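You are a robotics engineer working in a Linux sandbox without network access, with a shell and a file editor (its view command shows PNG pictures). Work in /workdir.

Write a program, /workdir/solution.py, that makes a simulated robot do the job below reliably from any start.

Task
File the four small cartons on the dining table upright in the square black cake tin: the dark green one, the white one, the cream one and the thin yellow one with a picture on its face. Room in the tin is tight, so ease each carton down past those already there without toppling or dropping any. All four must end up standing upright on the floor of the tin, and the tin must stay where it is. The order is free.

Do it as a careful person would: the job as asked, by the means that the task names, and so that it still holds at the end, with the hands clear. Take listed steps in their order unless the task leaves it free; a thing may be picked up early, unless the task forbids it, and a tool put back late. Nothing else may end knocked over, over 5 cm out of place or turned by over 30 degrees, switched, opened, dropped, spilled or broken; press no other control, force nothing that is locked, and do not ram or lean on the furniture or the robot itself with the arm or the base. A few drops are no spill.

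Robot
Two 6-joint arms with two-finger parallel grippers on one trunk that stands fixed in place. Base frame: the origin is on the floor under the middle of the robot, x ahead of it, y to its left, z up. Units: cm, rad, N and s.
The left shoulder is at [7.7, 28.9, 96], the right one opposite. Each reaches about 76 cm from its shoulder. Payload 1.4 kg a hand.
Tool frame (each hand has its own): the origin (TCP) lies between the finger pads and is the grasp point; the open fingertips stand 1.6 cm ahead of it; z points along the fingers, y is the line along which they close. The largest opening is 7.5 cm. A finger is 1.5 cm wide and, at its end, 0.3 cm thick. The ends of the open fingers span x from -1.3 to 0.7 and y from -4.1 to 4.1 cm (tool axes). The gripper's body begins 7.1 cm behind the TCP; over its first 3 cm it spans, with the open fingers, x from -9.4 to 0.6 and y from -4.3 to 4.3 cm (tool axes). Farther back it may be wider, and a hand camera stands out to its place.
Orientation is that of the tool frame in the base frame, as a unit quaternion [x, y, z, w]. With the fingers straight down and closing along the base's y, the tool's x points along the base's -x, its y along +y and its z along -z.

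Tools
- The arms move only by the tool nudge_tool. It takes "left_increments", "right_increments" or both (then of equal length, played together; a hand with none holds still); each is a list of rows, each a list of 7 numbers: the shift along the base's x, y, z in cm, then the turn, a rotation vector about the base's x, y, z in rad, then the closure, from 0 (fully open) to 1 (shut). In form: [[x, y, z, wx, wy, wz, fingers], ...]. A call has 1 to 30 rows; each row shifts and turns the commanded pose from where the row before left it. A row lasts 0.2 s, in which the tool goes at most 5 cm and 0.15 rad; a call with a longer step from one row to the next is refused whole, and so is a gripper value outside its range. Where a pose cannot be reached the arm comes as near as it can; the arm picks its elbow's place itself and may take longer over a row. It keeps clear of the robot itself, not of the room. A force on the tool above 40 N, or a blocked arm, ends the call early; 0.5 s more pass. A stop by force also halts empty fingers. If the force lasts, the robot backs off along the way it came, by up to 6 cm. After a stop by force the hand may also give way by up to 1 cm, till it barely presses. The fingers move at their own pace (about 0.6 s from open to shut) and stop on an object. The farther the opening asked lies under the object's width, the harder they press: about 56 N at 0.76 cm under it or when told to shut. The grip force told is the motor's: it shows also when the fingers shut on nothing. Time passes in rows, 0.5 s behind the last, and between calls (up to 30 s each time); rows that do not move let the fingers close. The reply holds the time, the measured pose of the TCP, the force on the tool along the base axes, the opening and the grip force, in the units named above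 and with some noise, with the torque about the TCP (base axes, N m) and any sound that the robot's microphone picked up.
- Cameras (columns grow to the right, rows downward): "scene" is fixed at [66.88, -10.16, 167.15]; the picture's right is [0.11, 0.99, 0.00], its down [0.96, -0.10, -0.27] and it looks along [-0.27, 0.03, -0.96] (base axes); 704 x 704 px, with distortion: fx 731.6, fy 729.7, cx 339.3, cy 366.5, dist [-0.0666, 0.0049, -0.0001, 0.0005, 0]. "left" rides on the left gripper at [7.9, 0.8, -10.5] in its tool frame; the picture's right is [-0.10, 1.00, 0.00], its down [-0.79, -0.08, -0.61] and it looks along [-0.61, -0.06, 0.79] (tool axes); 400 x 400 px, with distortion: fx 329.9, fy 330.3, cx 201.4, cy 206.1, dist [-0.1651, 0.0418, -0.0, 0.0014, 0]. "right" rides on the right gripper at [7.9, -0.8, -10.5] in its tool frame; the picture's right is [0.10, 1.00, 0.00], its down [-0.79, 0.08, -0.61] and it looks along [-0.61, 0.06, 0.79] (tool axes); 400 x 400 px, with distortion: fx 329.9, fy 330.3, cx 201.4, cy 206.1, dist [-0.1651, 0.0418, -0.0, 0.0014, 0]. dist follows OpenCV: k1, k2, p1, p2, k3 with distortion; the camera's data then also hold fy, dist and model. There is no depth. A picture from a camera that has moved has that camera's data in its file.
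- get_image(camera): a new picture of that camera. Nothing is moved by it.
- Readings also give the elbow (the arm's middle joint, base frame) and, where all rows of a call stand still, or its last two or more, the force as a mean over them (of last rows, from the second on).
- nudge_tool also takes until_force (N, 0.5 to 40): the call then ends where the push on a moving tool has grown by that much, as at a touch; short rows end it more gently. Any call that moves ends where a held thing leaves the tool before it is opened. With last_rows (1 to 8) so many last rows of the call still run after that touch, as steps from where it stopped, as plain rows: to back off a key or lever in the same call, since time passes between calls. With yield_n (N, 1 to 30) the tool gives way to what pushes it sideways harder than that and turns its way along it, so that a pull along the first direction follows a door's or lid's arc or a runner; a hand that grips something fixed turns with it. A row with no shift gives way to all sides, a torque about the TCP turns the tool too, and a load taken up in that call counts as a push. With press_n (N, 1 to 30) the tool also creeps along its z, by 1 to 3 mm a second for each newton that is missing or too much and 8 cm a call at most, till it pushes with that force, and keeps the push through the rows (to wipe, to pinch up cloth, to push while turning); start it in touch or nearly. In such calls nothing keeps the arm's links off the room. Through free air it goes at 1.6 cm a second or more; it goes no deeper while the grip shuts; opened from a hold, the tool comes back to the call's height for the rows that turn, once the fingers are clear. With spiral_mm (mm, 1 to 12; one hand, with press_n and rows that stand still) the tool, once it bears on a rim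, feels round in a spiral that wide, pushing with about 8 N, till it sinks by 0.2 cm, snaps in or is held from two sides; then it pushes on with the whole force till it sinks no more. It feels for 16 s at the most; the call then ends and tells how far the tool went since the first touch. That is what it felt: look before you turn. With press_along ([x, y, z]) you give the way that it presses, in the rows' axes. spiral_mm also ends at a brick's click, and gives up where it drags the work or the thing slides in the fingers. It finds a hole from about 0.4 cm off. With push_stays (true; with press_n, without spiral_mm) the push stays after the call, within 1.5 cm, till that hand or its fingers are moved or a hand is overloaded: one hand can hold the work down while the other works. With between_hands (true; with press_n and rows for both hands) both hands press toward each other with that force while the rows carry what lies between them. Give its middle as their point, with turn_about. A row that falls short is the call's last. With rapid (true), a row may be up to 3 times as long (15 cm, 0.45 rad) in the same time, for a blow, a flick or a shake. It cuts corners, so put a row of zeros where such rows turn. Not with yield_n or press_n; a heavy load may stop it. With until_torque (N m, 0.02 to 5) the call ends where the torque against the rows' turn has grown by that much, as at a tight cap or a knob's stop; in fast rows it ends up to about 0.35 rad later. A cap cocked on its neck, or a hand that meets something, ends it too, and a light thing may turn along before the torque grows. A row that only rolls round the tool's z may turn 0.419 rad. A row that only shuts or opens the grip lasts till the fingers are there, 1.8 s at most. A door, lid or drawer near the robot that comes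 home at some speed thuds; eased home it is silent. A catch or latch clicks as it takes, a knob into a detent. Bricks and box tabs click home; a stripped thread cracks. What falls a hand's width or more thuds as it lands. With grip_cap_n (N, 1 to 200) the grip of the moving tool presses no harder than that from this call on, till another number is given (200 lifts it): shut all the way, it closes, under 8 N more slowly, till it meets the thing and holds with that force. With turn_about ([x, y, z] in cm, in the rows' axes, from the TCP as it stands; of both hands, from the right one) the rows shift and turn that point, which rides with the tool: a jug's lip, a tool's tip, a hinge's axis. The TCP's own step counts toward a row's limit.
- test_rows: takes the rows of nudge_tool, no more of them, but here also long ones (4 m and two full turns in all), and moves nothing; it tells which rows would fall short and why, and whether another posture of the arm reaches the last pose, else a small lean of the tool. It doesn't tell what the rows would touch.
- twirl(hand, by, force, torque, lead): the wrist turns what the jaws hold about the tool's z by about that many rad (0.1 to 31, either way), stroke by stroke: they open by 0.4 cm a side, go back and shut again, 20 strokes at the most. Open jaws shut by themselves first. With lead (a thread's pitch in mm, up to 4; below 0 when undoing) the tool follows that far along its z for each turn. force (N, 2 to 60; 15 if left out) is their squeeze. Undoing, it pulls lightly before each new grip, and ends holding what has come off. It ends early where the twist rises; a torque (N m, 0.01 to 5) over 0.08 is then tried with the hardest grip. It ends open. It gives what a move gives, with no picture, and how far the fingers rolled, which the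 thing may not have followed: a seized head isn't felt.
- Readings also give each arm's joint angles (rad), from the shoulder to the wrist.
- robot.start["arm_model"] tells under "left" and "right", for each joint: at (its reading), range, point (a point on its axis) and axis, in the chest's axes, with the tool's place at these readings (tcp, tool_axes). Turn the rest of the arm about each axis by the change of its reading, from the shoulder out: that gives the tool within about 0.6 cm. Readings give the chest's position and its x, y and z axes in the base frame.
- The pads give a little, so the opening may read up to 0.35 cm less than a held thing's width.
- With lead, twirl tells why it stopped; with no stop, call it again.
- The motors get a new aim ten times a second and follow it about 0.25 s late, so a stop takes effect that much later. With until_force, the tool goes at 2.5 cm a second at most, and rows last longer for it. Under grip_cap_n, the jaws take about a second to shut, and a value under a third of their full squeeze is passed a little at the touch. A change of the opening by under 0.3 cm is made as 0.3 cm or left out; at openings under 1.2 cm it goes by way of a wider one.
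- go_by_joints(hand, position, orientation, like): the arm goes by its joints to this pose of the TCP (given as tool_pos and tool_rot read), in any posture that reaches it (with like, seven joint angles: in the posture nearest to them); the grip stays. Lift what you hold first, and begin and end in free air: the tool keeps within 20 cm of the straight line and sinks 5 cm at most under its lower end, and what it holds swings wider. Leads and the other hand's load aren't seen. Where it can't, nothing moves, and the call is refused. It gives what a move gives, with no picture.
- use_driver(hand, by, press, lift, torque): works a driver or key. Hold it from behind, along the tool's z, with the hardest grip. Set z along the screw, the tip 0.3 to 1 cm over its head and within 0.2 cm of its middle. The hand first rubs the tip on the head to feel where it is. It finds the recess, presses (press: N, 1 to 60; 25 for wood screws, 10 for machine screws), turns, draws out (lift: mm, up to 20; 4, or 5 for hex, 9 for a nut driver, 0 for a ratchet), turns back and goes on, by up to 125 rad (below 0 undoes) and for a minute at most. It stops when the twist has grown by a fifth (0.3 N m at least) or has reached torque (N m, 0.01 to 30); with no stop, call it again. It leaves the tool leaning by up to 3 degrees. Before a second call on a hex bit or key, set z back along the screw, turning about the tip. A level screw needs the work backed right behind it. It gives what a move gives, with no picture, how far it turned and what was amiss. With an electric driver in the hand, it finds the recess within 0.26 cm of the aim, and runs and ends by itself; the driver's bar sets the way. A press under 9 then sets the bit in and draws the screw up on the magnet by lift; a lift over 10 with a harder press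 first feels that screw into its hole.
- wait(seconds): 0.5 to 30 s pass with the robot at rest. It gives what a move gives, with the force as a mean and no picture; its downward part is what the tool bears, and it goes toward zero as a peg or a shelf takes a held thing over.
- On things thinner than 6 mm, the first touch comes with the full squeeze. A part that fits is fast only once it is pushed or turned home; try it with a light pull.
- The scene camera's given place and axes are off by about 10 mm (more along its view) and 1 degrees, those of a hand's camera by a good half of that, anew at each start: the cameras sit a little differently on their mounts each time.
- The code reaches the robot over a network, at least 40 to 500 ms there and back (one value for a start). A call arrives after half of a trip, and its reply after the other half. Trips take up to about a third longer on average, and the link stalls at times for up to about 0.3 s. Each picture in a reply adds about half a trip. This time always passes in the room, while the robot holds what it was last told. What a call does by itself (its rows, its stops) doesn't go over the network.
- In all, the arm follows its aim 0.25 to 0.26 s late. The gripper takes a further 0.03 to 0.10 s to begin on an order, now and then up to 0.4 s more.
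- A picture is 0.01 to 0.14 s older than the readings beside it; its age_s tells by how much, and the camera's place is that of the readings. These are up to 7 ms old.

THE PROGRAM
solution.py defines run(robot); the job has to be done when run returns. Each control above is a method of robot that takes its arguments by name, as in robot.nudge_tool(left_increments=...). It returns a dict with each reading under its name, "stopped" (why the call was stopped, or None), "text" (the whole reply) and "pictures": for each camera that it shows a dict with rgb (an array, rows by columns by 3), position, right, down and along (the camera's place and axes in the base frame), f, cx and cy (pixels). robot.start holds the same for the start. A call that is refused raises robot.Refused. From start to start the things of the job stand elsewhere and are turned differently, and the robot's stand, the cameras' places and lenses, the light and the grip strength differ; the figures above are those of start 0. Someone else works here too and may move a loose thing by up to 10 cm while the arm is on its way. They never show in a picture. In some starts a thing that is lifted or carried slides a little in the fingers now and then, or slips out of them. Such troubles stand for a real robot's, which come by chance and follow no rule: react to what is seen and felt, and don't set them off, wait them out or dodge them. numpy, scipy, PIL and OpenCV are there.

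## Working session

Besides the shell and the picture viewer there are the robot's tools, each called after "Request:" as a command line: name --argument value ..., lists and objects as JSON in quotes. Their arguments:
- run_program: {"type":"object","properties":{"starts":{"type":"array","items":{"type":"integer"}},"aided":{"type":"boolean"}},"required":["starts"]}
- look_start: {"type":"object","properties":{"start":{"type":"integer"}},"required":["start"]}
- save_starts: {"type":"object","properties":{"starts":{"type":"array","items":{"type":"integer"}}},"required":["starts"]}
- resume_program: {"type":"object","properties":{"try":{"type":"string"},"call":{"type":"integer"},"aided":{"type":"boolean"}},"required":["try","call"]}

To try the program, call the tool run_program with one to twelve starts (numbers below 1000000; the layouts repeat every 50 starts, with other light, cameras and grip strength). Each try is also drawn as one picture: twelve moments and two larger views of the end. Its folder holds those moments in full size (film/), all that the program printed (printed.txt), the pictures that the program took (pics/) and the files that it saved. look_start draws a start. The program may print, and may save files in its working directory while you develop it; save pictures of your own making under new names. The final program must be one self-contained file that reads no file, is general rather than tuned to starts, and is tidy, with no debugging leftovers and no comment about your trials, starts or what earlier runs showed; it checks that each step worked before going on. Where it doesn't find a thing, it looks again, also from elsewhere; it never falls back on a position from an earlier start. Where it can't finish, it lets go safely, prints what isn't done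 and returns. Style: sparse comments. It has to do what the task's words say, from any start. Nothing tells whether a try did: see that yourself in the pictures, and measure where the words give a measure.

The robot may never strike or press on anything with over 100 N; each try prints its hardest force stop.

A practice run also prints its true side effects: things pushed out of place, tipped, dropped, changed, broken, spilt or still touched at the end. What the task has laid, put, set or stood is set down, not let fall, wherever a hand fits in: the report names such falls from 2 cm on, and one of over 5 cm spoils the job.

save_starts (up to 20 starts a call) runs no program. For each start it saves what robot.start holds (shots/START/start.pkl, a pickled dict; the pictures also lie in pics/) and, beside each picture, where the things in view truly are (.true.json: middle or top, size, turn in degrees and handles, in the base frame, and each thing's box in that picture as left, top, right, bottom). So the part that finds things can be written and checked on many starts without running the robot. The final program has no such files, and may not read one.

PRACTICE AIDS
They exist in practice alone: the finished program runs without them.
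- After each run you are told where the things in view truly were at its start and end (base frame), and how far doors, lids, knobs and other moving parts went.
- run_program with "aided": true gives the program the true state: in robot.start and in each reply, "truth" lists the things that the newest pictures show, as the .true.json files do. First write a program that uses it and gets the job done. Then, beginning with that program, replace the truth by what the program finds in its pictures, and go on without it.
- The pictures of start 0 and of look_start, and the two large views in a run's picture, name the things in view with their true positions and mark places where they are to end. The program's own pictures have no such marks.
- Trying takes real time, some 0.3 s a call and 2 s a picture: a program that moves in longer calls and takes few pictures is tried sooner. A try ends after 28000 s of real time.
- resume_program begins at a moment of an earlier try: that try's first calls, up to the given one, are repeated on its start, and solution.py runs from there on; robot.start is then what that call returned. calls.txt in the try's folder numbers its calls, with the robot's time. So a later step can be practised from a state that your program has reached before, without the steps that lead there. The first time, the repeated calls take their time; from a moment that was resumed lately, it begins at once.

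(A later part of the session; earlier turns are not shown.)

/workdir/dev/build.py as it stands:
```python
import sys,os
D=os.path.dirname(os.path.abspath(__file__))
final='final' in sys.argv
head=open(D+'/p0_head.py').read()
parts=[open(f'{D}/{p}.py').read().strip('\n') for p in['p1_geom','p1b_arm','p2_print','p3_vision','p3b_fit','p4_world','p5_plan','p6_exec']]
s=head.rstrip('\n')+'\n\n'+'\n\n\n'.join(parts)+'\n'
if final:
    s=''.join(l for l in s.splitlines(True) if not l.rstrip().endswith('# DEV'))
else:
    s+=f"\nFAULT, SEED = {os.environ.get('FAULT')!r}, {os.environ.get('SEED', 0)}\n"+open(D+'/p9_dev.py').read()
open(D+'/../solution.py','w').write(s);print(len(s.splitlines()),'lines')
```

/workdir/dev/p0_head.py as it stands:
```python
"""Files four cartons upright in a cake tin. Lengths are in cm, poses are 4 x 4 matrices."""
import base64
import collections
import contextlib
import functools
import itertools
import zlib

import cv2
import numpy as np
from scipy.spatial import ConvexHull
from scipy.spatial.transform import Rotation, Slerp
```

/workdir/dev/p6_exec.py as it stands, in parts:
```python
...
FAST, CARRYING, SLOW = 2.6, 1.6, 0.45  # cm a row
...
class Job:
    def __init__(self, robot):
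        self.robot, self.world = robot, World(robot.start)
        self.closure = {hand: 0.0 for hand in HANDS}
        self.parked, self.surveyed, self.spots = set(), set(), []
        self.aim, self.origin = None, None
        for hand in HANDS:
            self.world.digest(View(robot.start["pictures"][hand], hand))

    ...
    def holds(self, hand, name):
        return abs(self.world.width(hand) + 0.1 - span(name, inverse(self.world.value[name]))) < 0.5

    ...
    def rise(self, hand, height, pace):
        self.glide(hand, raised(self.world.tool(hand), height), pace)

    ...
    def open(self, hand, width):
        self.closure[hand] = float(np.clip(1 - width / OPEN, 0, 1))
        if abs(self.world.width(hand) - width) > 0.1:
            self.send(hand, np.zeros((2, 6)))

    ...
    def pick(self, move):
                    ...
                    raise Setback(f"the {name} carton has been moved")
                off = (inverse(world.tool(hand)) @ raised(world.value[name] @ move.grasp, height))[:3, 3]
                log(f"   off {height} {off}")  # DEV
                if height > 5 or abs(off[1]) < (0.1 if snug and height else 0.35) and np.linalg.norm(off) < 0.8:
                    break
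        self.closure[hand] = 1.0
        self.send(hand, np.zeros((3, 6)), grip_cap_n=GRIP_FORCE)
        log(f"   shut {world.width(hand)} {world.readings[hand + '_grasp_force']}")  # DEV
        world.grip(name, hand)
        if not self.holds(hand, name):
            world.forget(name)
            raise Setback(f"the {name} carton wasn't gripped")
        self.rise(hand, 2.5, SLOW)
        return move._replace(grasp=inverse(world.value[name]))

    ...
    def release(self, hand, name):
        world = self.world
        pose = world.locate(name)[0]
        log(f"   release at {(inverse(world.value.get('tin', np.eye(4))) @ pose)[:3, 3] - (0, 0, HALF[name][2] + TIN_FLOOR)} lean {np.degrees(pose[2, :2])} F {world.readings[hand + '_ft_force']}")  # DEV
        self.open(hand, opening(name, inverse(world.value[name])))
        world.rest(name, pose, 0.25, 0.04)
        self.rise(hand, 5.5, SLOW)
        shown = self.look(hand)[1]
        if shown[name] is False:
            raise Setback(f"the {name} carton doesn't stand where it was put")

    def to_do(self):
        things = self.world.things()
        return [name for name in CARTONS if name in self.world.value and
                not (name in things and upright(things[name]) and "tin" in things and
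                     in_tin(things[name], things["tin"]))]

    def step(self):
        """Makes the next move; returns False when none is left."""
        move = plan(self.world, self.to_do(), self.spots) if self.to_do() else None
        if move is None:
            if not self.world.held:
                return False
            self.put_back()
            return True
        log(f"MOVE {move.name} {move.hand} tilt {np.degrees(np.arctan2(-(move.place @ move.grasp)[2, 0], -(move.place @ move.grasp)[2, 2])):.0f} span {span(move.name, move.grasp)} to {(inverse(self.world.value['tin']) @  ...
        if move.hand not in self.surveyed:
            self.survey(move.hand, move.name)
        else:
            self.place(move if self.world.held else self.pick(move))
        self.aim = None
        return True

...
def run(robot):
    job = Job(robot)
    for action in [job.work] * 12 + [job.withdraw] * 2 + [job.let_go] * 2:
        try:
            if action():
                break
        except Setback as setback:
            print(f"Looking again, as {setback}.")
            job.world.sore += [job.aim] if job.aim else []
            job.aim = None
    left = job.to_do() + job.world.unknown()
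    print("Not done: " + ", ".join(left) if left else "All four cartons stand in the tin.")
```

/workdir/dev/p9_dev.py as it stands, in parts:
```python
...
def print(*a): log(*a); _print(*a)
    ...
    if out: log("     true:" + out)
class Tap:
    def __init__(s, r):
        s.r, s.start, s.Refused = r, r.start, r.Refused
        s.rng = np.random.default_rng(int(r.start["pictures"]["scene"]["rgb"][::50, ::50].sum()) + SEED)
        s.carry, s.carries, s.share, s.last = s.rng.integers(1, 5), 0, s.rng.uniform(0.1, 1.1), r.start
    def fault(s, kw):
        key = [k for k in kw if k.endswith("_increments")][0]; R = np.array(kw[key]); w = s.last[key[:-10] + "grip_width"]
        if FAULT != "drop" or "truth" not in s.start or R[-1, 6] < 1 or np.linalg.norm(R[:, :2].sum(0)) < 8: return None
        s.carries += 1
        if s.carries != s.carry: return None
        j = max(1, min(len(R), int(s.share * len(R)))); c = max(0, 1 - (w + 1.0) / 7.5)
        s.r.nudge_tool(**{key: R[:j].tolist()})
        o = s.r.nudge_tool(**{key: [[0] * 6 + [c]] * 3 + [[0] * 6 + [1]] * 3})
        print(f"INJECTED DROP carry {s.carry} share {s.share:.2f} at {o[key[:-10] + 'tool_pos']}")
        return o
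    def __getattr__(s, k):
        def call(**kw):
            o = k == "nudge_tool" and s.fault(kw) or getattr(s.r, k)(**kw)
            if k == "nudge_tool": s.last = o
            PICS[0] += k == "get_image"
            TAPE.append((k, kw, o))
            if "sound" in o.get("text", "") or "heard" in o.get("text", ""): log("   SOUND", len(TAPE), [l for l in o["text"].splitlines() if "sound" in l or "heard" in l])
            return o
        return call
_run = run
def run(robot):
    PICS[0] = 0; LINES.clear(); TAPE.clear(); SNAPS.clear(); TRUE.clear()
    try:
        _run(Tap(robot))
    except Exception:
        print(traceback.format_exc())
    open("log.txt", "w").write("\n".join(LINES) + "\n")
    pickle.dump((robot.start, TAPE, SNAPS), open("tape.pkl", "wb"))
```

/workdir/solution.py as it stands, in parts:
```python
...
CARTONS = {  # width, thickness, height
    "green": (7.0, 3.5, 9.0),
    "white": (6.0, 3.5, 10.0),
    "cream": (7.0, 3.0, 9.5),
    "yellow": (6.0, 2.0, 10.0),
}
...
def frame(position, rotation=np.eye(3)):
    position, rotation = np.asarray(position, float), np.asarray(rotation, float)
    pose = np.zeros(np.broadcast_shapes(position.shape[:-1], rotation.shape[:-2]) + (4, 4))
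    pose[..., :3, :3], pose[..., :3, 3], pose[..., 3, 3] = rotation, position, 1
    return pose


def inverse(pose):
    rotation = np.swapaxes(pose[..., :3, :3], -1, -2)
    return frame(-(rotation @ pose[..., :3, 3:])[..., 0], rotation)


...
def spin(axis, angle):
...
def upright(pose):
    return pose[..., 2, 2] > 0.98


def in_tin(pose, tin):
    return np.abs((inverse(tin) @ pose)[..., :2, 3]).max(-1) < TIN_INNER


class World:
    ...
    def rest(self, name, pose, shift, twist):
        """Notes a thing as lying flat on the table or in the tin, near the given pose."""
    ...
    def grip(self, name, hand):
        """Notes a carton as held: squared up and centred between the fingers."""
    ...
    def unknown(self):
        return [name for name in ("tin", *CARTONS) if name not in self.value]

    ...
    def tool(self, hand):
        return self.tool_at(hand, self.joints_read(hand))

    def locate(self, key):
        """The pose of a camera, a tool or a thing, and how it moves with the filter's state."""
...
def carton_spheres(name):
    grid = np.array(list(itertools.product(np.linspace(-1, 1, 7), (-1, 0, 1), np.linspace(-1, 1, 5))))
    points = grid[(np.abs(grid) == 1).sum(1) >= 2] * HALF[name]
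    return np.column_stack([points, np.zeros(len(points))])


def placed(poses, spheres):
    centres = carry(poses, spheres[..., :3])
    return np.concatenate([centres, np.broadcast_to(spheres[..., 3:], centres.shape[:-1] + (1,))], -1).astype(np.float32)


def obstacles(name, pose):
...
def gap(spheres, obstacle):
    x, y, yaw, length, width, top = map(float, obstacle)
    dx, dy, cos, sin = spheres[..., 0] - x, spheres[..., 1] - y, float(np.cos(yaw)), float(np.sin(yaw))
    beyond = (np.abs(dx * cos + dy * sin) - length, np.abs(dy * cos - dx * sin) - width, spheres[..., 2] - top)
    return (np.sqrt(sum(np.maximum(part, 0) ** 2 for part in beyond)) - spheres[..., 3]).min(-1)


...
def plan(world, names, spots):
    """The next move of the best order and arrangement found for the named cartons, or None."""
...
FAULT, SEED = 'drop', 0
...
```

```bash
cd /workdir; ls; ls tries 2>/dev/null | tail -20; cat dev/t_plan.py; cat dev/scan.py; cat dev/show.py; cat dev/replay.py; cat dev/boot.py
```

```text
dev
pics
runs
shots
solution.py
start0
view
from boot import *
import sys
def mkworld(i):
    s=pickle.load(open(f'{D}/../shots/{i}/start.pkl','rb'));W=World(s);P=shot_truth(i);W.readings=dict(s)
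    W.rest('tin',P['tin'],.1,.01)
    for n in CARTONS: W.rest(n,P[n],.1,.01)
    return W,P
def desc(W,m):
    T=m.place@m.grasp;tin=W.value['tin'];tilt=np.degrees(np.arctan2(T[2,0]*-1,-T[2,2]))
    return f"{m.name[0]}{m.hand[0].upper()}{tilt:.0f}{'W' if span(m.name,m.grasp)>5 else ''}{'' if in_tin(m.place,tin) else '*'}"
def goto(W,h,T,w):
    W.readings[h+'_joint angles']=np.insert(W.joints_for(h,T),2,0);W.readings[h+'_grip_width']=w
def simulate(W,spots,n=8):
    out=[];c0=None
    for h in HANDS: goto(W,h,pointing((30,-44*HANDS[h],102),-.5*HANDS[h],.5),7.5)
    for k in range(n):
        names=[n for n in CARTONS if n in W.value and not(in_tin(W.value[n],W.value['tin']) and upright(W.value[n]))]
        if not names: break
        m=plan(W,names,spots)
        if m is None: out.append('STUCK');break
        if c0 is None: c0=plan.last[0]
        d=desc(W,m);T=W.value[m.name]@m.grasp
        if route(W,m.hand,T,7.5) is None: d+='!NOWAY-pick'
        goto(W,m.hand,T,span(m.name,m.grasp));W.grip(m.name,m.hand);goto(W,m.hand,raised(T,2.5),span(m.name,m.grasp))
        r=route(W,m.hand,m.place@m.grasp,3)
        if r is None: d+='!NOWAY-place'
        else:
            room=min(gap(placed(r@W.value[m.name],carton_spheres(m.name)),b).min() for b in surroundings(W))
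            if room<0.9: d+=f'({room:.1f})'
        goto(W,m.hand,raised(m.place@m.grasp,5.5),opening(m.name,m.grasp));W.rest(m.name,m.place,.1,.01);out.append(d)
    return c0 or 0,out
def one(i):
    W,P=mkworld(i);spots=[P[n][:2,3]+k*(P['tin'][:2,3]-P[n][:2,3]) for n in CARTONS for k in(.1,.35)]
    c0,out=simulate(W,spots);return f"{i:2d} {c0:5.1f} tin {P['tin'][:2,3].round()} "+' '.join(out)
if __name__=='__main__':
    import multiprocessing as mp
    with mp.Pool(2) as p:
        for s in p.imap(one,range(40)): print(s,flush=True)
import sys,glob,re,numpy as np
for pat in sys.argv[1:]:
  for f in sorted(glob.glob(f'/workdir/runs/{pat}*/log.txt')):
    out=[];rel=[]
    for l in open(f):
        l=l.strip()
        if l.startswith('in hand'):
            v=np.array(re.search(r'\[(.*)\]',l).group(1).split(),float)
            if np.linalg.norm(v[:3])>.5 or np.abs(v[3:]).max()>3: out.append(l)
        elif l.startswith('release'):
            a=[np.array(x.split(),float) for x in re.findall(r'\[([^\],]*)\]',l)];rel.append([a[0][2],np.abs(a[1]).max()])
        elif re.match(r'loose|flip|SOUND|Looking|Traceback|Not done',l) or 'TRUE-MOVED' in l: out.append(l[:150])
        elif l.startswith('look'):
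            m=re.search(r' a(-?\d+)/(\d+)',l)
            if m and int(m.group(1))<50 and int(m.group(2))>50 or re.search(r'[gwcy]-?\d+/\d+\([^)]*\)!',l): out.append(l[:150])
    rel=np.array(rel).reshape(-1,2)
    print(f.split('/')[-2],'release z',rel[:,0].round(2),'lean',rel[:,1].round(1))
    for l in out: print('    ',l)
from boot import *
import sys,mont
def load(run):
    f=glob.glob(f'{D}/../runs/{run}*/tape.pkl')[0];start,tape,snaps=pickle.load(open(f,'rb'))
    return start,[(kw['camera'],o) for k,kw,o in tape if k=='get_image'],snaps
def world_at(snaps,k):
    W=World.__new__(World);W.reversed=set();vars(W).update(pickle.loads(snaps[k-1]));return W
def overlay(W,v,z=1.5,gamma=0.7,dots=True):
    im=np.clip(v.image@np.linalg.inv(OPPONENT.T),0,255);im=(255*(im/255)**gamma).astype(np.uint8)[:,:,::-1];im=cv2.resize(im,None,fx=z,fy=z,interpolation=cv2.INTER_CUBIC)
    cam=W.locate(v.key)[0]
    if not dots: return im
    for n in [x for x in('tin',*CARTONS) if x in W.value]+[v.source]*(v.source in HANDS):
        pose=W.locate(n)[0];rows=W.unhidden(v,n,pose)(0.9);rel=inverse(cam)@pose;pts=carry(rel,rows[:,:3]);k=(pts[:,2]>2)&(sample(v.valid,v.project(pts))>.99)
        if v.source in HANDS and n not in HANDS:
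            for part in gripper_solids(W.width(v.source)): k&=~blocked(pts,np.zeros(3),solid(carry(inverse(W.value[v.key]),part)))
        rows,pts=rows[k],pts[k]
        if not len(rows): continue
        uv=v.project(pts);t=unit(v.project(pts+0.01*rows[:,3:6]@rel[:3,:3].T)-uv);a=agreement(v,0.9,uv,t[:,::-1]*(1,-1),rows[:,6]>0)
        for p,x in zip(uv,a): cv2.circle(im,tuple(int(round(c)) for c in((p+.5)*z-.5)*16),14,(255,60,0) if x>.4 else(0,0,255),-1,cv2.LINE_AA,4)
    return im
def zoomed(W,v,raw=False,on='tin',z=3,half=125):
    c=v.project(carry(inverse(W.locate(v.key)[0]),W.locate(on)[0][None,:3,3]))[0]
    im=overlay(W,v,z,dots=not raw);x,y=np.maximum(((c-half)*z).astype(int),0);return np.ascontiguousarray(im[y:y+2*half*z,x:x+2*half*z])
if __name__=='__main__':
    import replay
    ims=[];run=sys.argv[1];start,pics,snaps=load(run)
    for a in sys.argv[2:]:
        if '/' in a: run=a.rstrip('/');start,pics,snaps=load(run);continue
        k=int(a.rstrip('brzn'));cam,o=pics[k-1];v=View(o['pictures'][cam],cam);W=world_at(snaps,k)
        if 'n' in a: W=replay.replay(run,upto=k)[0]
        elif 'b' not in a:
            sh=W.digest(v);print(k,cam,{n:(round(float(f.quality),2),f.count) for n,f in W.notes.items() if f.count},[n for n in sh if sh[n] is False])
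            if cam=='scene': W.find(v,RESTS[:1],0.68)
        ims.append(zoomed(W,v,'r' in a) if 'z' in a else overlay(W,v,dots='r' not in a));cv2.putText(ims[-1],a,(5,22),0,.8,(0,255,255),2)
    n=len(ims);mont.mont(ims,D+'/../view/a.png',min(n,2 if n in(2,4) else 3),648 if n in(1,2,4) else 480)
from boot import *
import sys,copy
def tape_of(run):
    f=glob.glob(f'{D}/../runs/{run}*/tape.pkl')[0];return pickle.load(open(f,'rb'))[:2]
def errors(W,o,TRUE):
    out={}
    for t in o.get('truth',[]):
        if t['name']=='cake tin1': TRUE['tin']=np.array(t['top'][:2]+[76.]),t['yaw'],0
        if t['name'] in NAMES: TRUE[NAMES[t['name']]]=np.array(t['centre']),t['yaw'],t['tilt']
    if 'tin' not in W.value or 'tin' not in TRUE: return out
    T=W.value['tin'];dy=(np.degrees(np.arctan2(T[1,0],T[0,0]))-TRUE['tin'][1]+45)%90-45
    for t in o.get('truth',[]):
        n=NAMES.get(t['name'])
        if n in W.value:
            P=W.locate(n)[0];e=P[:3,3]-T[:3,3]-spin(2,np.radians(dy))@(TRUE[n][0]-TRUE['tin'][0])
            out[n]=np.r_[e,(np.degrees(np.arctan2(P[1,0],P[0,0]))-dy-t['yaw']+180)%360-180]
    return out
def replay(run,verbose=False,upto=999,hook=None):
    start,tape=tape_of(run);W=World(start);k=0;TRUE={};closure={'left':0,'right':0};held=[];free=[];missed=[]
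    for h in HANDS: W.digest(View(start['pictures'][h],h))
    for call,kw,o in tape:
        if call=='get_image':
            k+=1
            cam=kw['camera'];v=View(o['pictures'][cam],cam)
            if hook: hook(k,W,v)
            sh=W.digest(v);notes=dict(W.notes)
            if cam=='scene':
                for n in sh:
                    if sh[n] is False and n not in W.held: W.forget(n)
                W.find(v,RESTS[:1],0.68);W.find(v,RESTS,0.58)
            missed+=[f'{k}{n[0]}' for n in sh if sh[n] is False]
            E=errors(W,o,TRUE)
            for n,e in E.items(): (held if n in W.held else free).append(np.r_[e,k])
            if verbose: print(k,cam,' '.join(f"{n[0]}{f.quality*100:.0f}/{f.count}({np.linalg.norm(f.change[:3]):.1f},{57*np.linalg.norm(f.change[3:]):.0f})"+'!'*(sh.get(n) is False) for n,f in notes.items()),'|',' '.join(f"{n[0]}{e.round(1)}" for n,e in E.items() if n in W.held or np.linalg.norm(e[:3])>.35 or abs(e[3])>3))
            if k==upto: break
        elif call=='nudge_tool':
            h='left' if 'left_increments' in kw else 'right';c=kw[h+'_increments'][-1][6]
            if closure[h]==1 and c<1:
                for n in [n for n,x in W.held.items() if x==h]: W.rest(n,W.locate(n)[0],0.25,0.04)
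            W.readings=o
            if c==1 and closure[h]<1:
                T=W.tool(h);n=min([n for n in W.things() if n!='tin'],key=lambda n:np.linalg.norm(W.value[n][:3,3]-T[:3,3]));W.grip(n,h)
            if c==1 and o[h+'_grip_width']<1:
                for n in list(W.held): W.forget(n)
            closure[h]=c
    return W,np.array(held).reshape(-1,5),np.array(free).reshape(-1,5),missed
def summary(r):
    W,H,F,m=replay(r,len(sys.argv)==2)
    s=lambda A: f"xy rms {np.sqrt((A[:,:2]**2).sum(1).mean()):.2f} max {np.hypot(A[:,0],A[:,1]).max():.2f}@{A[np.hypot(A[:,0],A[:,1]).argmax(),4]:.0f} z {np.abs(A[:,2]).max():.2f} yaw {np.abs(A[:,3]).max():.0f}" if len(A) else '-'
    return f"{r} held {s(H)} | free {s(F)} missed {' '.join(m)}"
if __name__=='__main__':
    import multiprocessing as mp
    with mp.Pool(2) as p:
        for s in p.imap(summary,sys.argv[1:]): print(s,flush=True)
import contextlib,collections,time,zlib,base64,functools,itertools,numpy as np,cv2,pickle,json,glob,os
from scipy.spatial import ConvexHull
from scipy.spatial.transform import Rotation,Slerp
np.set_printoptions(precision=2,suppress=True,linewidth=200)
D=os.path.dirname(os.path.abspath(__file__))
def log(*a): print(*a)
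exec(open(D+'/p1_geom.py').read())
exec(open(D+'/old_geom_tail.py').read())
exec(open(D+'/p1b_arm.py').read())
if os.path.exists(D+'/p2_print.py'): exec(open(D+'/p2_print.py').read())
for _f in ['p3_vision','p3b_fit','p4_world','p5_plan','p6_exec']:
    if os.path.exists(f'{D}/{_f}.py'): exec(compile(open(f'{D}/{_f}.py').read(),f'{D}/{_f}.py','exec'))
NAMES={'box of stock cubes':'green','box of bay leaves':'white','box of dried yeast':'cream','box of cake candles':'yellow'}
def truth_poses(things):
    P={}
    for t in things:
        if t['name'] in NAMES:
            n=NAMES[t['name']];c=list(t['centre'])
            if t['tilt']==0 and abs(t['foot_top_z'][0]-76)<0.01: c[2]=76+HALF[n][2]
            P[n]=frame(c,spin(2,np.radians(t['yaw'])))
        if t['name']=='cake tin1': P['tin']=frame(t['top'][:2]+[76],spin(2,np.radians(t['yaw'])))
    return P
def shot_truth(i):
    return truth_poses(json.load(open(f'{D}/../shots/{i}/pics/000_scene.true.json'))['things'])
def feats(view,cam,P,blur,tool=None,width=7.5):
    out=[];eye=cam[:3,3]
    sol={n:solid(carry(P[n],corners(-HALF[n]-.1,HALF[n]+.1))) for n in P if n!='tin'}
    if tool is not None:
        for k,c in enumerate([finger_corners(width-0.8,1),finger_corners(width-0.8,-1),finger_corners(width+0.8,1),finger_corners(width+0.8,-1),PALM+[0,0,0.6]]): sol[k]=solid(carry(tool,c))
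    for b,n in enumerate(P):
        e=carry(inverse(P[n]),eye[None])[0]
        E=tin_edges(e,view.f,blur) if n=='tin' else carton_edges(n,e,view.f,blur)
        X=carry(P[n],E[:,:3]);T=E[:,3:6]@P[n][:3,:3].T
        k=np.ones(len(X),bool)
        for m,s in sol.items():
            if m!=n: k&=~blocked(X,eye,s)
        if n!='tin' and 'tin' in P: k&=~behind_tin(carry(inverse(P['tin']),X),carry(inverse(P['tin']),eye[None])[0])
        out.append(np.column_stack([X,T,E[:,6],np.full(len(X),b)])[k])
    F=np.vstack(out);C=carry(inverse(cam),F[:,:3]);uv=view.project(C)
    k=(C[:,2]>2)&(sample(view.valid,uv)>0.99) if len(F) else np.zeros(0,bool)
    return F[k]
def lin(view,cam,F,pivot):
    X=F[:,:3];C=carry(inverse(cam),X);uv=view.project(C)
    Jp=view.f/C[:,2,None,None]*np.concatenate([np.broadcast_to(np.eye(2),(len(C),2,2)),-(C[:,:2]/C[:,2:])[...,None]],2)@cam[:3,:3].T
    t=unit((Jp@F[:,3:6,None])[...,0]);n=np.column_stack([t[:,1],-t[:,0]])
    J=-np.concatenate([Jp,np.cross((X-pivot)[:,None],Jp)],2)
    return uv,n,J
def apply(T,th,pivot):
    r=turn(th[3:]);return frame(r@(T[:3,3]-pivot)+pivot+th[:3],r@T[:3,:3])
def fitcam(view,P,sig,tool=None,width=7.5,N=12000,seed=0,th0=None):
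    rng=np.random.default_rng(seed);cam0=view.nominal;pivot=cam0[:3,3] if tool is None else tool[:3,3]
    def at(th,blur):
        cam=apply(cam0,th,pivot);F=feats(view,cam,P,blur,None if tool is None else apply(tool,th,pivot),width)
        return (F,)+lin(view,cam,F,pivot+th[:3])
    if th0 is None:
        F,uv,n,J=at(np.zeros(6),4.5)
        if len(F)<10: return None
        sg=F[:,6]>0;Js=(J*sig).reshape(-1,6);H=Js.T@Js/len(F)
        def sc(Z): return agreement(view,4.5,uv+(Z@Js.T).reshape(len(Z),-1,2),n,sg).sum(1)-0.5*(Z*Z).sum(1)
        Z=rng.normal(size=(N,6));S=sc(Z)
        for step in(8,5,3):
            k=np.argsort(-S)[:150];L=np.linalg.cholesky(np.linalg.inv(H/step**2*3+np.eye(6)*3))
            Z2=Z[k,None]+rng.normal(size=(150,16,6))@L.T;Z2[:,0]=Z[k];S2=sc(Z2.reshape(-1,6)).reshape(150,16)
            Z=Z2[np.arange(150),S2.argmax(1)];S=S2.max(1)
        c=[]
        for k in np.argsort(-S):
            if all((Z[k]-z)@H@(Z[k]-z)>25 for z in c): c.append(Z[k])
            if len(c)==4: break
        c=[z*sig for z in c]
    else: c=[th0]
    best=None
    for th in c:
        for blur,reach in [(2.5,3.5),(2.5,2.5),(1.5,2),(1.5,1.5),(0.8,1.2),(0.8,0.9),(0.8,0.8)][0 if th0 is None else 3:]:
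            F,uv,n,J=at(th,blur)
            if len(F)<5: break
            d,w=edge_offsets(view,blur,uv,n,F[:,6]>0,reach);A=np.einsum('ni,nij->nj',n,J);s=np.zeros(6)
            for it in range(4):
                W=w/(1+((d-A@s)/(reach*(1.0,0.7,0.5,0.5)[it]))**2)/(2*reach)**2
                Hh=A.T@(W[:,None]*A)+np.diag(sig**-2.)
                s=np.linalg.solve(Hh,A.T@(W*d)-th/sig**2)
            th=th+s
        else:
            F,uv,n,J=at(th,0.8)
            if len(F)<5: continue
            a=agreement(view,0.8,uv,n,F[:,6]>0);S=a.sum()-0.25*len(a)-((th/sig)**2).sum()
            if best is None or S>best['S']: best=dict(S=S,th=th,q=a.mean(),n=len(a),cam=apply(cam0,th,pivot),uv=uv,a=a,cov=np.linalg.inv(Hh),F=F,nn=n)
    return best
def draw(view,r,z=1):
    im=np.clip(view.image@np.linalg.inv(OPPONENT.T),0,255).astype(np.uint8)[:,:,::-1];im=cv2.resize(im,None,fx=z,fy=z,interpolation=cv2.INTER_CUBIC)
    for p,a in zip(r['uv'],r['a']): cv2.circle(im,tuple(int(round(x)) for x in ((p+0.5)*z-0.5)*16),10,(255,0,0) if a>0.4 else (0,0,255),-1,cv2.LINE_AA,4)
    return im
def tool_of(r,h): return frame(r[h+'_tool_pos'],Rotation.from_quat(r[h+'_tool_rot']).as_matrix())
SS=np.array([1,1,1.5,.017,.017,.017]);SH=np.array([.7,.7,.7,.05,.05,.05])
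```

```bash
cd /workdir/dev; mkdir -p old/v4; cp p*.py old/v4/
python3 - <<'E'
import re
s=open('p6_exec.py').read()
s=s.replace('''        self.parked, self.surveyed, self.spots = set(), set(), []
''','''        self.parked, self.surveyed, self.set_by_hand, self.spots = set(), set(), set(), []
''')
s=s.replace('''        world.grip(name, hand)
        if not self.holds(hand, name):
''','''        world.grip(name, hand)
        self.set_by_hand.discard(name)
        if not self.holds(hand, name):
''')
s=s.replace('''        world.rest(name, pose, 0.25, 0.04)
        self.rise(hand, 5.5, SLOW)
''','''        world.rest(name, pose, 0.25, 0.04)
        self.set_by_hand.add(name)
        self.rise(hand, 5.5, SLOW)
''')
old=s[s.index('    def to_do(self):'):s.index('    def step(self):')]
s=s.replace(old,'''    def standing(self):
        """The cartons that are known to stand in the tin."""
        things = self.world.things()
        return {name for name in CARTONS
                if {name, "tin"} <= things.keys() and upright(things[name]) and in_tin(things[name], things["tin"])}

    def to_do(self):
        return [name for name in CARTONS if name in self.world.value and name not in self.standing() & self.set_by_hand]

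''')
s=s.replace('''    left = job.to_do() + job.world.unknown()
''','''    left = [name for name in CARTONS if name not in job.standing()]
''')
open('p6_exec.py','w').write(s)

s=open('p9_dev.py').read()
old=s[s.index('class Tap:'):s.index('    def __getattr__')]
new='''class Tap:
    def __init__(s, r):
        s.r, s.start, s.Refused = r, r.start, r.Refused
        s.rng = np.random.default_rng(int(r.start["pictures"]["scene"]["rgb"][::50, ::50].sum()) + SEED)
        s.carry, s.carries, s.share, s.last = s.rng.integers(1, 5), 0, s.rng.uniform(0.1, 1.1), r.start
        s.kind = s.rng.choice(FAULT.split(",")) if FAULT and "truth" in r.start else None
        s.plans = 0
        if s.kind == "topple": s.share = s.rng.uniform(0.05, 0.3)
        STATE["tap"] = s
    def fault(s, kw):
        key = [k for k in kw if k.endswith("_increments")][0]; R = np.array(kw[key]); w = s.last[key[:-10] + "grip_width"]
        if R[-1, 6] < 1 or np.linalg.norm(R[:, :2].sum(0)) < 8: return None
        s.carries += 1
        if s.carries != s.carry: return None
        W = STATE["job"].world
        if s.kind == "slide":
            n = list(W.held)[0]; down = W.tool(W.held[n])[2, :3] * (1, 0, 1)
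            d = down * s.rng.uniform(0.3, 1.0); a = s.rng.uniform(-0.25, 0.25)
            W.value[n] = frame(d, spin(1, a)) @ W.value[n]
            print(f"INJECTED SLIDE carry {s.carry} {n} {d} {np.degrees(a):.0f}")
        if s.kind == "tin":
            for _ in range(200):
                a = s.rng.uniform(0, 7); d = s.rng.uniform(2, 9) * np.array([np.cos(a), np.sin(a), 0])
                T = W.value["tin"]; C = frame(T[:3, 3] + d, spin(2, s.rng.uniform(-.3, .3))) @ frame(-T[:3, 3])
                inside = [n for n, P in W.things().items() if in_tin(P, T)]
                if all(np.abs((inverse(C @ T) @ P)[:2, 3]).max() > 15 for n, P in W.things().items() if n not in inside):
                    for n in inside: W.value[n] = C @ W.value[n]
                    print(f"INJECTED TIN MOVE carry {s.carry} {d}"); break
        if s.kind not in ("drop", "topple"): return None
        j = max(1, min(len(R), int(s.share * len(R)))); c = max(0, 1 - (w + 1.0) / 7.5)
        o = s.r.nudge_tool(**{key: R[:j].tolist()})
        if s.kind == "topple":
            n = list(W.held)[0]; W.readings = o; P = W.locate(n)[0]
            ax = P[:3, 0] * s.rng.choice([-1, 1]) * 0.12
            s.r.nudge_tool(**{key: [[0, 0, 0.3, *map(float, ax), 1]] * 5})
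            o = s.r.nudge_tool(**{key: [[0] * 6 + [0]] * 5 + [[0, 0, 1.0, *map(float, -ax), 0]] * 5 + [[0] * 6 + [1]] * 4})
        else:
            o = s.r.nudge_tool(**{key: [[0] * 6 + [c]] * 3 + [[0] * 6 + [1]] * 3})
        print(f"INJECTED {s.kind} carry {s.carry} share {s.share:.2f} at {o[key[:-10] + 'tool_pos']}")
        return o
'''
s=s.replace(old,new)
s=s.replace('''_run = run
''','''STATE = {}
_init, _step = Job.__init__, Job.step
def init(job, robot): STATE["job"] = job; _init(job, robot)
def step(job):
    s, W = STATE["tap"], job.world
    if s.kind == "moved" and job.to_do() and not W.held and s.carries + 1 >= min(s.carry, 3) and s.plans == 0:
        m = plan(W, job.to_do(), job.spots)
        if m and m.hand in job.surveyed:
            n = m.name if s.rng.random() < 0.7 else s.rng.choice(job.to_do()); keep = W.value[n]
            for _ in range(30):
                a = s.rng.uniform(0, 7); d = s.rng.uniform(1, 9) * np.array([np.cos(a), np.sin(a), 0])
                P = frame(keep[:3, 3] + d, spin(2, s.rng.uniform(-.5, .5)) @ keep[:3, :3])
                if min(gap(placed(P, carton_spheres(n)), b) for k, Q in W.things().items() if k != n for b in obstacles(k, Q)) > 1 and not in_tin(P, W.value["tin"]) and P[0, 3] > 28:
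                    W.value[n] = P; s.plans = 1; print(f"INJECTED MOVE of {n} (next {m.name}) by {d}"); break
    return _step(job)
Job.__init__, Job.step = init, step
_run = run
''')
open('p9_dev.py','w').write(s)
E
FAULT=topple SEED=1 python3 build.py; python3 -c "import ast;ast.parse(open('../solution.py').read())"
```

```text
1521 lines
```

Request:
run_program --starts '[100,101,102,103,104,105]' --aided true

```text
start 100: the program ran to its end; ended at 296 s after 156 calls; force stops 0; side effects: none; picture: runs/016_start100/film.png
truly, at the start (base frame, cm): box of stock cubes middle [44.0, -14.7, 80.5], turned -144.0 degrees; cake tin1 top [59.0, -3.4, 76.4], turned 152.0 degrees; box of bay leaves middle [42.3, 4.2, 81.0], turned -27.0 degrees; box of dried yeast middle [52.8, -19.4, 80.7], turned -60.0 degrees; box of cake candles middle [29.6, 4.5, 81.0], turned -82.0 degrees; napkin middle [20.9, 28.3, 76.1], its own corners [[42.2, 30.9, 76.2], [20.0, 48.3, 76.4], [1.6, 26.3, 76.1], [23.6, 8.9, 76.1]], 100% lying open; square cake tin middle [59.0, -3.4, 78.2], turned 152.0 degrees; apple middle [50.3, 40.4, 79.1], turned 135.0 degrees
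truly, at the end (base frame, cm): box of stock cubes middle [62.4, -9.6, 80.9], turned 63.0 degrees; cake tin1 top [59.0, -3.4, 76.4], turned 152.0 degrees; box of bay leaves middle [57.6, 1.9, 81.4], turned -27.0 degrees; box of dried yeast middle [53.7, -5.3, 81.1], turned 63.0 degrees; box of cake candles middle [65.5, -1.9, 81.4], turned -28.0 degrees; apple middle [50.3, 40.4, 79.1], turned 135.0 degrees; napkin middle [20.9, 28.3, 76.1], its own corners [[42.2, 30.9, 76.2], [20.0, 48.3, 76.4], [1.6, 26.3, 76.1], [23.6, 8.9, 76.1]], 100% lying open; apple middle [61.0, 39.4, 79.2], turned 136.0 degrees
INJECTED topple carry 4 share 0.21 at [46.18, -15.35, 99.97]
Looking again, as the green carton slipped out.
All four cartons stand in the tin.

start 101: the program ran to its end; ended at 358 s after 173 calls; force stops 0; side effects: none; picture: runs/016_start101/film.png
truly, at the start (base frame, cm): box of stock cubes middle [46.0, -11.0, 80.5], turned 26.0 degrees; cake tin1 top [54.1, 7.7, 76.4], turned -144.0 degrees; box of bay leaves middle [41.9, -3.8, 81.0], turned 145.0 degrees; box of dried yeast middle [52.1, -18.5, 80.7], turned 155.0 degrees; box of cake candles middle [31.9, 7.8, 81.0], turned 0.0 degrees; napkin middle [24.4, 31.8, 76.1], its own corners [[45.8, 34.4, 76.2], [23.6, 51.8, 76.4], [5.2, 29.8, 76.1], [27.2, 12.4, 76.1]], 100% lying open; square cake tin middle [54.1, 7.7, 78.2], turned -144.0 degrees
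truly, at the end (base frame, cm): box of stock cubes middle [48.7, 8.6, 80.9], turned -54.0 degrees; cake tin1 top [54.1, 7.7, 76.4], turned -144.0 degrees; box of bay leaves middle [54.6, 13.8, 81.4], turned 127.0 degrees; box of dried yeast middle [53.5, 2.3, 81.1], turned -143.0 degrees; box of cake candles middle [58.9, 5.3, 81.4], turned -54.0 degrees; napkin middle [24.4, 31.8, 76.1], its own corners [[45.8, 34.4, 76.2], [23.6, 51.8, 76.4], [5.2, 29.8, 76.1], [27.2, 12.4, 76.1]], 100% lying open; apple middle [53.9, 43.9, 79.1], turned 135.0 degrees
truly, parts that move: left dining table drawer slides from 0 (shut) to 605 (open) mm: 0 at the start, 0 to 0 on the way, 0 at the end; right dining table drawer slides from 0 (shut) to 605 (open) mm: 0 at the start, 0 to 0 on the way, 0 at the end
INJECTED topple carry 3 share 0.14 at [45.73, -9.78, 96.6]
Looking again, as the green carton slipped out.
All four cartons stand in the tin.

start 102: the program ran to its end; ended at 239 s after 115 calls; force stops 0; side effects: cake candles1 tipped; cake candles1 was dropped, not set down; picture: runs/016_start102/film.png
truly, at the start (base frame, cm): box of stock cubes middle [42.1, -4.7, 80.5], turned 7.0 degrees; cake tin1 top [60.5, 5.0, 76.4], turned 115.0 degrees; box of bay leaves middle [31.0, 2.3, 81.0], turned 63.0 degrees; box of dried yeast middle [55.5, -19.0, 80.7], turned -131.0 degrees; box of cake candles middle [34.0, 12.8, 81.0], turned 69.0 degrees; napkin middle [24.4, 31.8, 76.1], its own corners [[45.8, 34.4, 76.2], [23.6, 51.8, 76.4], [5.2, 29.8, 76.1], [27.2, 12.4, 76.1]], 100% lying open; square cake tin middle [60.5, 5.0, 78.2], turned 115.0 degrees; left dining table drawer middle [43.7, 30.7, 64.4], slid to 0.0 (shut 0.0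, open 60.5); apple middle [53.9, 43.9, 79.1], turned 135.0 degrees
truly, at the end (base frame, cm): box of stock cubes middle [62.5, 10.5, 80.9], turned -64.0 degrees; cake tin1 top [60.5, 5.0, 76.4], turned 116.0 degrees; box of bay leaves middle [63.5, 0.1, 81.4], turned 25.0 degrees; box of dried yeast middle [57.1, 3.7, 81.1], turned -154.0 degrees; box of cake candles middle [45.7, 5.7, 77.0], turned 24.0 degrees; napkin middle [24.4, 31.8, 76.1], its own corners [[45.8, 34.4, 76.2], [23.6, 51.8, 76.4], [5.2, 29.8, 76.1], [27.2, 12.4, 76.1]], 100% lying open; apple middle [53.9, 43.9, 79.1], turned 135.0 degrees; apple middle [64.5, 42.9, 79.2], turned 136.0 degrees
truly, parts that move: left dining table drawer slides from 0 (shut) to 605 (open) mm: 0 at the start, 0 to 0 on the way, 0 at the end
INJECTED topple carry 4 share 0.26 at [36.84, 12.22, 97.08]
Looking again, as the yellow carton slipped out.
Not done: yellow

start 103: the program ran to its end; ended at 379 s after 183 calls; force stops 0; side effects: none; picture: runs/016_start103/film.png
truly, at the start (base frame, cm): box of stock cubes middle [46.9, -5.2, 80.5], turned -136.0 degrees; cake tin1 top [64.5, 5.4, 76.4], turned 92.0 degrees; box of bay leaves middle [44.1, 13.9, 81.0], turned 28.0 degrees; box of dried yeast middle [54.1, -14.2, 80.7], turned 63.0 degrees; box of cake candles middle [34.3, 5.3, 81.0], turned 131.0 degrees; napkin middle [24.4, 38.9, 76.1], its own corners [[45.8, 41.5, 76.2], [23.6, 58.9, 76.4], [5.2, 36.9, 76.1], [27.2, 19.5, 76.1]], 100% lying open; square cake tin middle [64.5, 5.4, 78.2], turned 92.0 degrees; left dining table drawer middle [43.7, 37.7, 64.4], slid to 0.0 (shut 0.0, open 60.5)
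truly, at the end (base frame, cm): box of stock cubes middle [60.7, 8.9, 80.9], turned -178.0 degrees; box of bay leaves middle [69.7, 11.6, 81.4], turned 2.0 degrees; box of dried yeast middle [61.1, -0.4, 81.1], turned 3.0 degrees; box of cake candles middle [64.9, 3.3, 81.4], turned -178.0 degrees; napkin middle [24.4, 38.9, 76.1], its own corners [[45.8, 41.5, 76.2], [23.6, 58.9, 76.4], [5.2, 36.9, 76.1], [27.2, 19.5, 76.1]], 100% lying open; apple middle [53.9, 51.0, 79.1], turned 135.0 degrees; left dining table drawer middle [43.7, 37.7, 64.4], slid to 0.0 (shut 0.0, open 60.5); apple middle [64.5, 50.0, 79.2], turned 136.0 degrees
truly, parts that move: left dining table drawer slides from 0 (shut) to 605 (open) mm: 0 at the start, 0 to 0 on the way, 0 at the end; right dining table drawer slides from 0 (shut) to 605 (open) mm: 0 at the start, 0 to 0 on the way, 0 at the end
INJECTED topple carry 3 share 0.25 at [46.96, 0.31, 101.57]
Looking again, as the green carton slipped out.
All four cartons stand in the tin.

start 104: the program ran to its end; ended at 457 s after 240 calls; force stops 0; side effects: none; picture: runs/016_start104/film.png
truly, at the start (base frame, cm): box of stock cubes middle [47.3, -11.8, 80.5], turned -143.0 degrees; cake tin1 top [57.6, 6.3, 76.4], turned 10.0 degrees; box of bay leaves middle [42.7, -2.4, 81.0], turned -47.0 degrees; box of dried yeast middle [57.6, -20.6, 80.7], turned -69.0 degrees; box of cake candles middle [35.8, 14.7, 81.0], turned 78.0 degrees; napkin middle [24.4, 31.8, 76.1], its own corners [[45.8, 34.4, 76.2], [23.6, 51.8, 76.4], [5.2, 29.8, 76.1], [27.2, 12.4, 76.1]], 100% lying open; square cake tin middle [57.6, 6.3, 78.2], turned 10.0 degrees; left dining table drawer middle [43.7, 30.7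, 64.4], slid to 0.0 (shut 0.0, open 60.5); apple middle [53.9, 43.9, 79.1], turned 135.0 degrees; apple middle [64.5, 42.9, 79.2], turned 136.0 degrees
truly, at the end (base frame, cm): box of stock cubes middle [53.1, 9.7, 80.9], turned -170.0 degrees; cake tin1 top [57.6, 6.3, 76.4], turned 10.0 degrees; box of bay leaves middle [61.5, 11.1, 81.4], turned 10.0 degrees; box of dried yeast middle [54.6, 1.8, 81.1], turned 10.0 degrees; box of cake candles middle [63.2, 2.6, 81.4], turned -170.0 degrees; napkin middle [24.4, 31.8, 76.1], its own corners [[45.8, 34.4, 76.2], [23.6, 51.8, 76.4], [5.2, 29.8, 76.1], [27.2, 12.4, 76.1]], 100% lying open; apple middle [53.9, 43.9, 79.1], turned 135.0 degrees; apple middle [64.5, 42.9, 79.2], turned 136.0 degrees
truly, parts that move: left dining table drawer slides from 0 (shut) to 605 (open) mm: 0 at the start, 0 to 0 on the way, 0 at the end
INJECTED topple carry 4 share 0.16 at [57.59, -19.22, 94.66]
Looking again, as the cream carton slipped out.
Looking again, as something is under the left hand.
All four cartons stand in the tin.

start 105: the program ran to its end; ended at 295 s after 145 calls; force stops 0; side effects: none; picture: runs/016_start105/film.png
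truly, at the start (base frame, cm): box of stock cubes middle [59.8, -14.6, 80.5], turned -162.0 degrees; cake tin1 top [54.9, 16.5, 76.4], turned 21.0 degrees; box of bay leaves middle [40.9, 2.8, 81.0], turned -116.0 degrees; box of dried yeast middle [47.0, -8.3, 80.7], turned 137.0 degrees; box of cake candles middle [33.5, 7.1, 81.0], turned 31.0 degrees; napkin middle [27.9, 35.3, 76.1], its own corners [[49.3, 38.0, 76.2], [27.1, 55.4, 76.4], [8.7, 33.4, 76.1], [30.7, 16.0, 76.1]], 100% lying open; square cake tin middle [54.9, 16.5, 78.2], turned 21.0 degrees; apple middle [57.4, 47.5, 79.1], turned 135.0 degrees
truly, at the end (base frame, cm): box of stock cubes middle [50.3, 19.0, 80.9], turned -158.0 degrees; cake tin1 top [54.9, 16.5, 76.4], turned 21.0 degrees; box of bay leaves middle [52.4, 11.7, 81.4], turned -159.0 degrees; box of dried yeast middle [58.5, 13.6, 81.1], turned 111.0 degrees; box of cake candles middle [58.1, 22.4, 81.4], turned 21.0 degrees; napkin middle [27.9, 35.3, 76.1], its own corners [[49.3, 38.0, 76.2], [27.1, 55.4, 76.4], [8.7, 33.4, 76.1], [30.7, 16.0, 76.1]], 100% lying open; apple middle [57.4, 47.5, 79.1], turned 135.0 degrees; apple middle [68.1, 46.5, 79.2], turned 136.0 degrees; square cake tin middle [54.9, 16.5, 78.2], turned 21.0 degrees
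truly, parts that move: left dining table drawer slides from 0 (shut) to 605 (open) mm: 0 at the start, 0 to 0 on the way, 0 at the end; right dining table drawer slides from 0 (shut) to 605 (open) mm: 0 at the start, 0 to 0 on the way, 0 at the end
INJECTED topple carry 1 share 0.06 at [40.52, 2.59, 97.51]
Looking again, as the white carton slipped out.
All four cartons stand in the tin.
```

```bash
cd /workdir/runs; for s in 100 101 102 103 104 105; do echo == $s; grep -E "MOVE|INJ|Looking|found|release|loose|flip|Not done" 016_start$s/log.txt | cut -c1-190 | sed -n '/INJ/,$p'; done
```

```text
== 100
INJECTED topple carry 4 share 0.21 at [46.18, -15.35, 99.97]
Looking again, as the green carton slipped out.
     true: TRUE-MOVED green [-3.1  8.  -2.8] tilt 90
   found green 0.90 at [40.4 -7.9 77.6] up [-0.  1. -0.]
MOVE green right tilt 50 span 7.0 to [-4.   -5.75  4.9 ] cost 12.5
MOVE green right tilt 50 span 7.0 to [-4.   -5.75  4.9 ] cost 12.0
   release at [-3.72 -6.04  0.12] lean [ 0.34 -0.74] F [5.4, 3.8, 1.4]
== 101
INJECTED topple carry 3 share 0.14 at [45.73, -9.78, 96.6]
Looking again, as the green carton slipped out.
     true: TRUE-MOVED green [-3.7  9.5 -2.8] tilt 90
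   found green 0.97 at [42.  -2.2 77.9] up [ 0. -1.  0.]
MOVE cream right tilt 40 span 3.0 to [-4.   -4.    5.15] cost 23.3
MOVE cream right tilt 40 span 3.0 to [-4.   -4.    5.15] cost 23.3
   release at [-3.65 -4.12  0.17] lean [-0.56  0.37] F [0.8, 0.1, 2.8]
MOVE green right tilt 40 span 7.0 to [-15.92  12.62   1.76] cost 22.7
   release at [-15.47  12.64  -3.05] lean [  0.33 -57.29] F [-2.7, -3.1, 4.2]
MOVE green left tilt -40 span 7.0 to [-3.83  4.    4.9 ] cost 9.7
MOVE green left tilt -40 span 7.0 to [-3.83  4.    4.9 ] cost 9.6
   release at [-3.7   3.95 -0.13] lean [0.02 1.01] F [-1.8, 2.1, 1.1]
== 102
INJECTED topple carry 4 share 0.26 at [36.84, 12.22, 97.08]
Looking again, as the yellow carton slipped out.
     true: TRUE-MOVED yellow [11.7 -7.1 -4. ] tilt 90
   found yellow 0.97 at [45.1  6.2 77. ] up [-0.  1. -0.]
Not done: yellow
== 103
INJECTED topple carry 3 share 0.25 at [46.96, 0.31, 101.57]
Looking again, as the green carton slipped out.
     true: TRUE-MOVED green [-3.8 13.9 -2.8] tilt 90
   found green 0.97 at [43.8  9.3 77.8] up [ 0.  1. -0.]
MOVE green left tilt -40 span 7.0 to [-25.98   1.56   4.5 ] cost 13.5
MOVE green left tilt -40 span 7.0 to [-25.96   1.61   4.5 ] cost 13.5
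   release at [-25.74   1.71  -0.32] lean [-0.46 -0.73] F [-1.6, 2.5, 2.3]
MOVE green left tilt 50 span 3.5 to [-4.    3.83  4.9 ] cost 2.7
   release at [-3.58  3.54  0.1 ] lean [-0.97  0.57] F [-2.3, 0.1, 2.0]
MOVE cream right tilt 50 span 3.0 to [-4.   -6.    5.15] cost 1.8
MOVE cream right tilt 50 span 3.0 to [-4.   -6.    5.15] cost 1.8
   release at [-3.62 -5.58  0.12] lean [0.75 0.27] F [3.5, 2.6, 1.9]
== 104
INJECTED topple carry 4 share 0.16 at [57.59, -19.22, 94.66]
Looking again, as the cream carton slipped out.
     true: TRUE-MOVED cream [ 3.1  2.3 -3.2] tilt 90
   found cream 1.00 at [ 61.1 -19.   77.5] up [-0. -1.  0.]
MOVE cream right tilt 50 span 7.0 to [-17.35  10.68   1.51] cost 21.5
MOVE cream right tilt 50 span 7.0 to [-17.35  10.65   1.51] cost 21.5
   loose cream [-0.03  0.02  0.14 -0.01  0.01  0.  ] q 0.65 -> 0.74
   release at [-17.17  11.06  -3.46] lean [  0.64 -57.28] F [-6.7, -5.4, 6.6]
MOVE cream left tilt 70 span 7.0 to [-4.   -4.    5.15] cost 10.0
MOVE cream left tilt 70 span 7.0 to [-4.   -4.    5.15] cost 10.0
Looking again, as something is under the left hand.
   loose cream [-0.04 -0.   -0.43  0.    0.    0.  ] q 0.37 -> 0.86
     true: TRUE-MOVED cream [-0.1 -0.3  0. ] tilt 90 cerr [-0.1 -0.   0. ] yaw -0 tilt 90
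MOVE cream left tilt -40 span 7.0 to [-17.46  10.5    4.76] cost 11.5
MOVE cream left tilt -40 span 7.0 to [-17.44  10.51   4.76] cost 11.5
   release at [-17.2   10.62  -0.16] lean [0.36 1.31] F [-0.7, 1.0, 5.3]
MOVE cream left tilt 40 span 3.0 to [-4.   -4.    5.15] cost 0.7
   release at [-3.83 -4.03  0.14] lean [ 0.43 -0.32] F [1.4, -0.9, 2.1]
== 105
INJECTED topple carry 1 share 0.06 at [40.52, 2.59, 97.51]
Looking again, as the white carton slipped out.
     true: TRUE-MOVED white [ 4.  -2.6  0. ] tilt 0
   found white 1.02 at [44.   1.1 81. ] up [-0.  0.  1.]
MOVE yellow left tilt 30 span 2.0 to [4.5  4.33 5.4 ] cost 3.3
MOVE yellow left tilt 30 span 2.0 to [4.5  4.33 5.4 ] cost 3.2
   release at [4.87 4.27 0.04] lean [ 0.42 -0.08] F [1.6, -0.1, 3.4]
MOVE cream left tilt 40 span 3.0 to [ 2.   -4.    5.15] cost 2.7
   release at [ 2.14 -4.16 -0.04] lean [-0.11 -0.19] F [3.8, 0.3, 2.9]
MOVE green right tilt 60 span 3.5 to [-4.    3.83  4.9 ] cost 1.8
MOVE green right tilt 60 span 3.5 to [-4.    3.83  4.9 ] cost 2.0
   release at [-3.39  4.27  0.14] lean [-1.63 -0.61] F [-4.5, -5.9, 2.6]
MOVE white right tilt 50 span 3.5 to [-4.5  -3.83  5.4 ] cost 0.9
   release at [-3.97 -3.62  0.07] lean [-1.13 -0.5 ] F [-1.2, -0.3, 3.5]
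```

View /workdir/runs/016_start102/film.png

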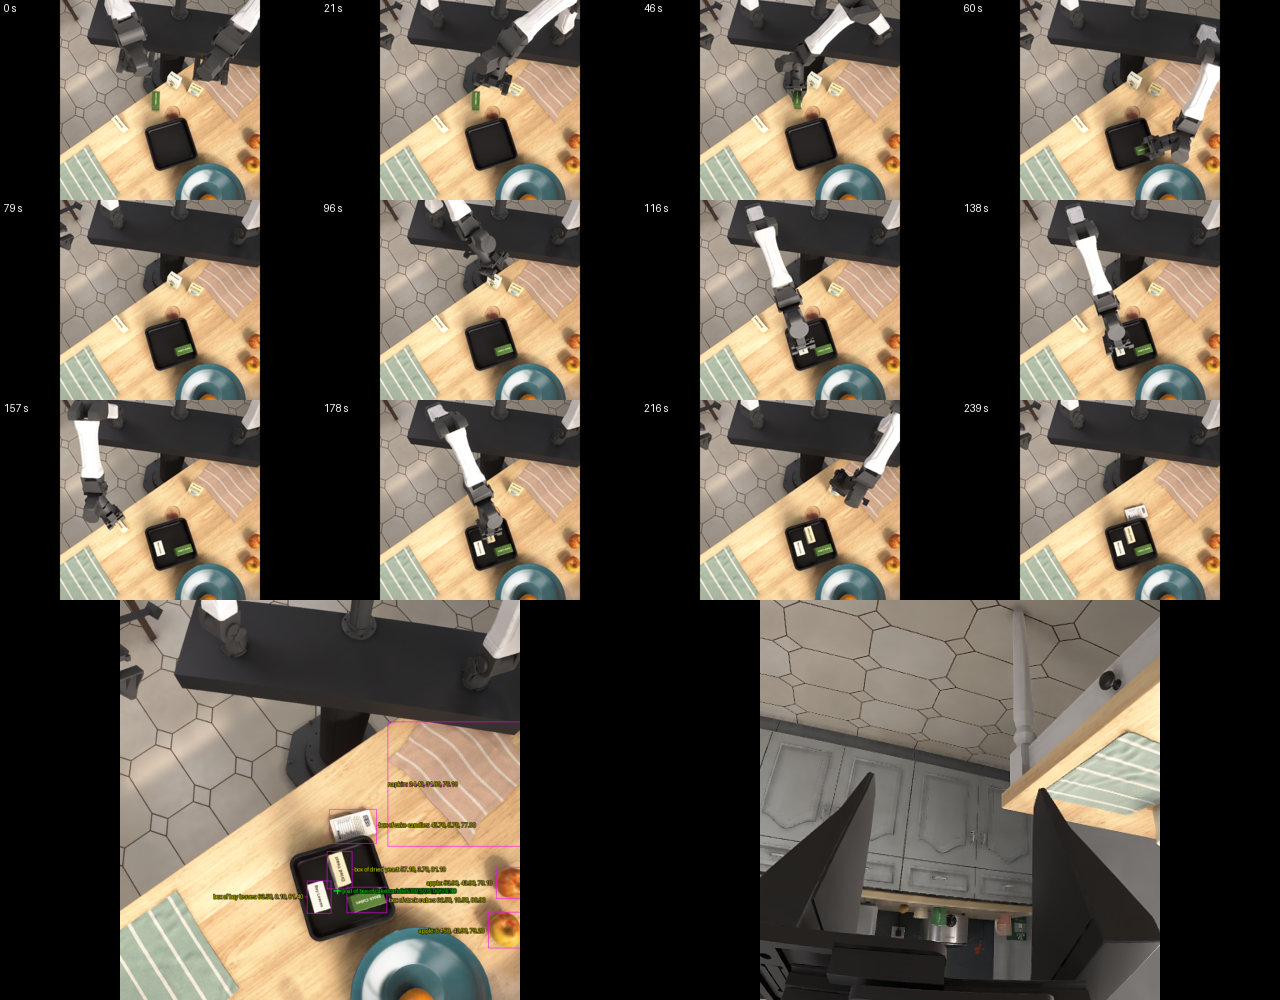

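```bash
cd /workdir/dev; FAULT=moved,moved,tin,slide SEED=2 python3 build.py
```

```text
1521 lines
```

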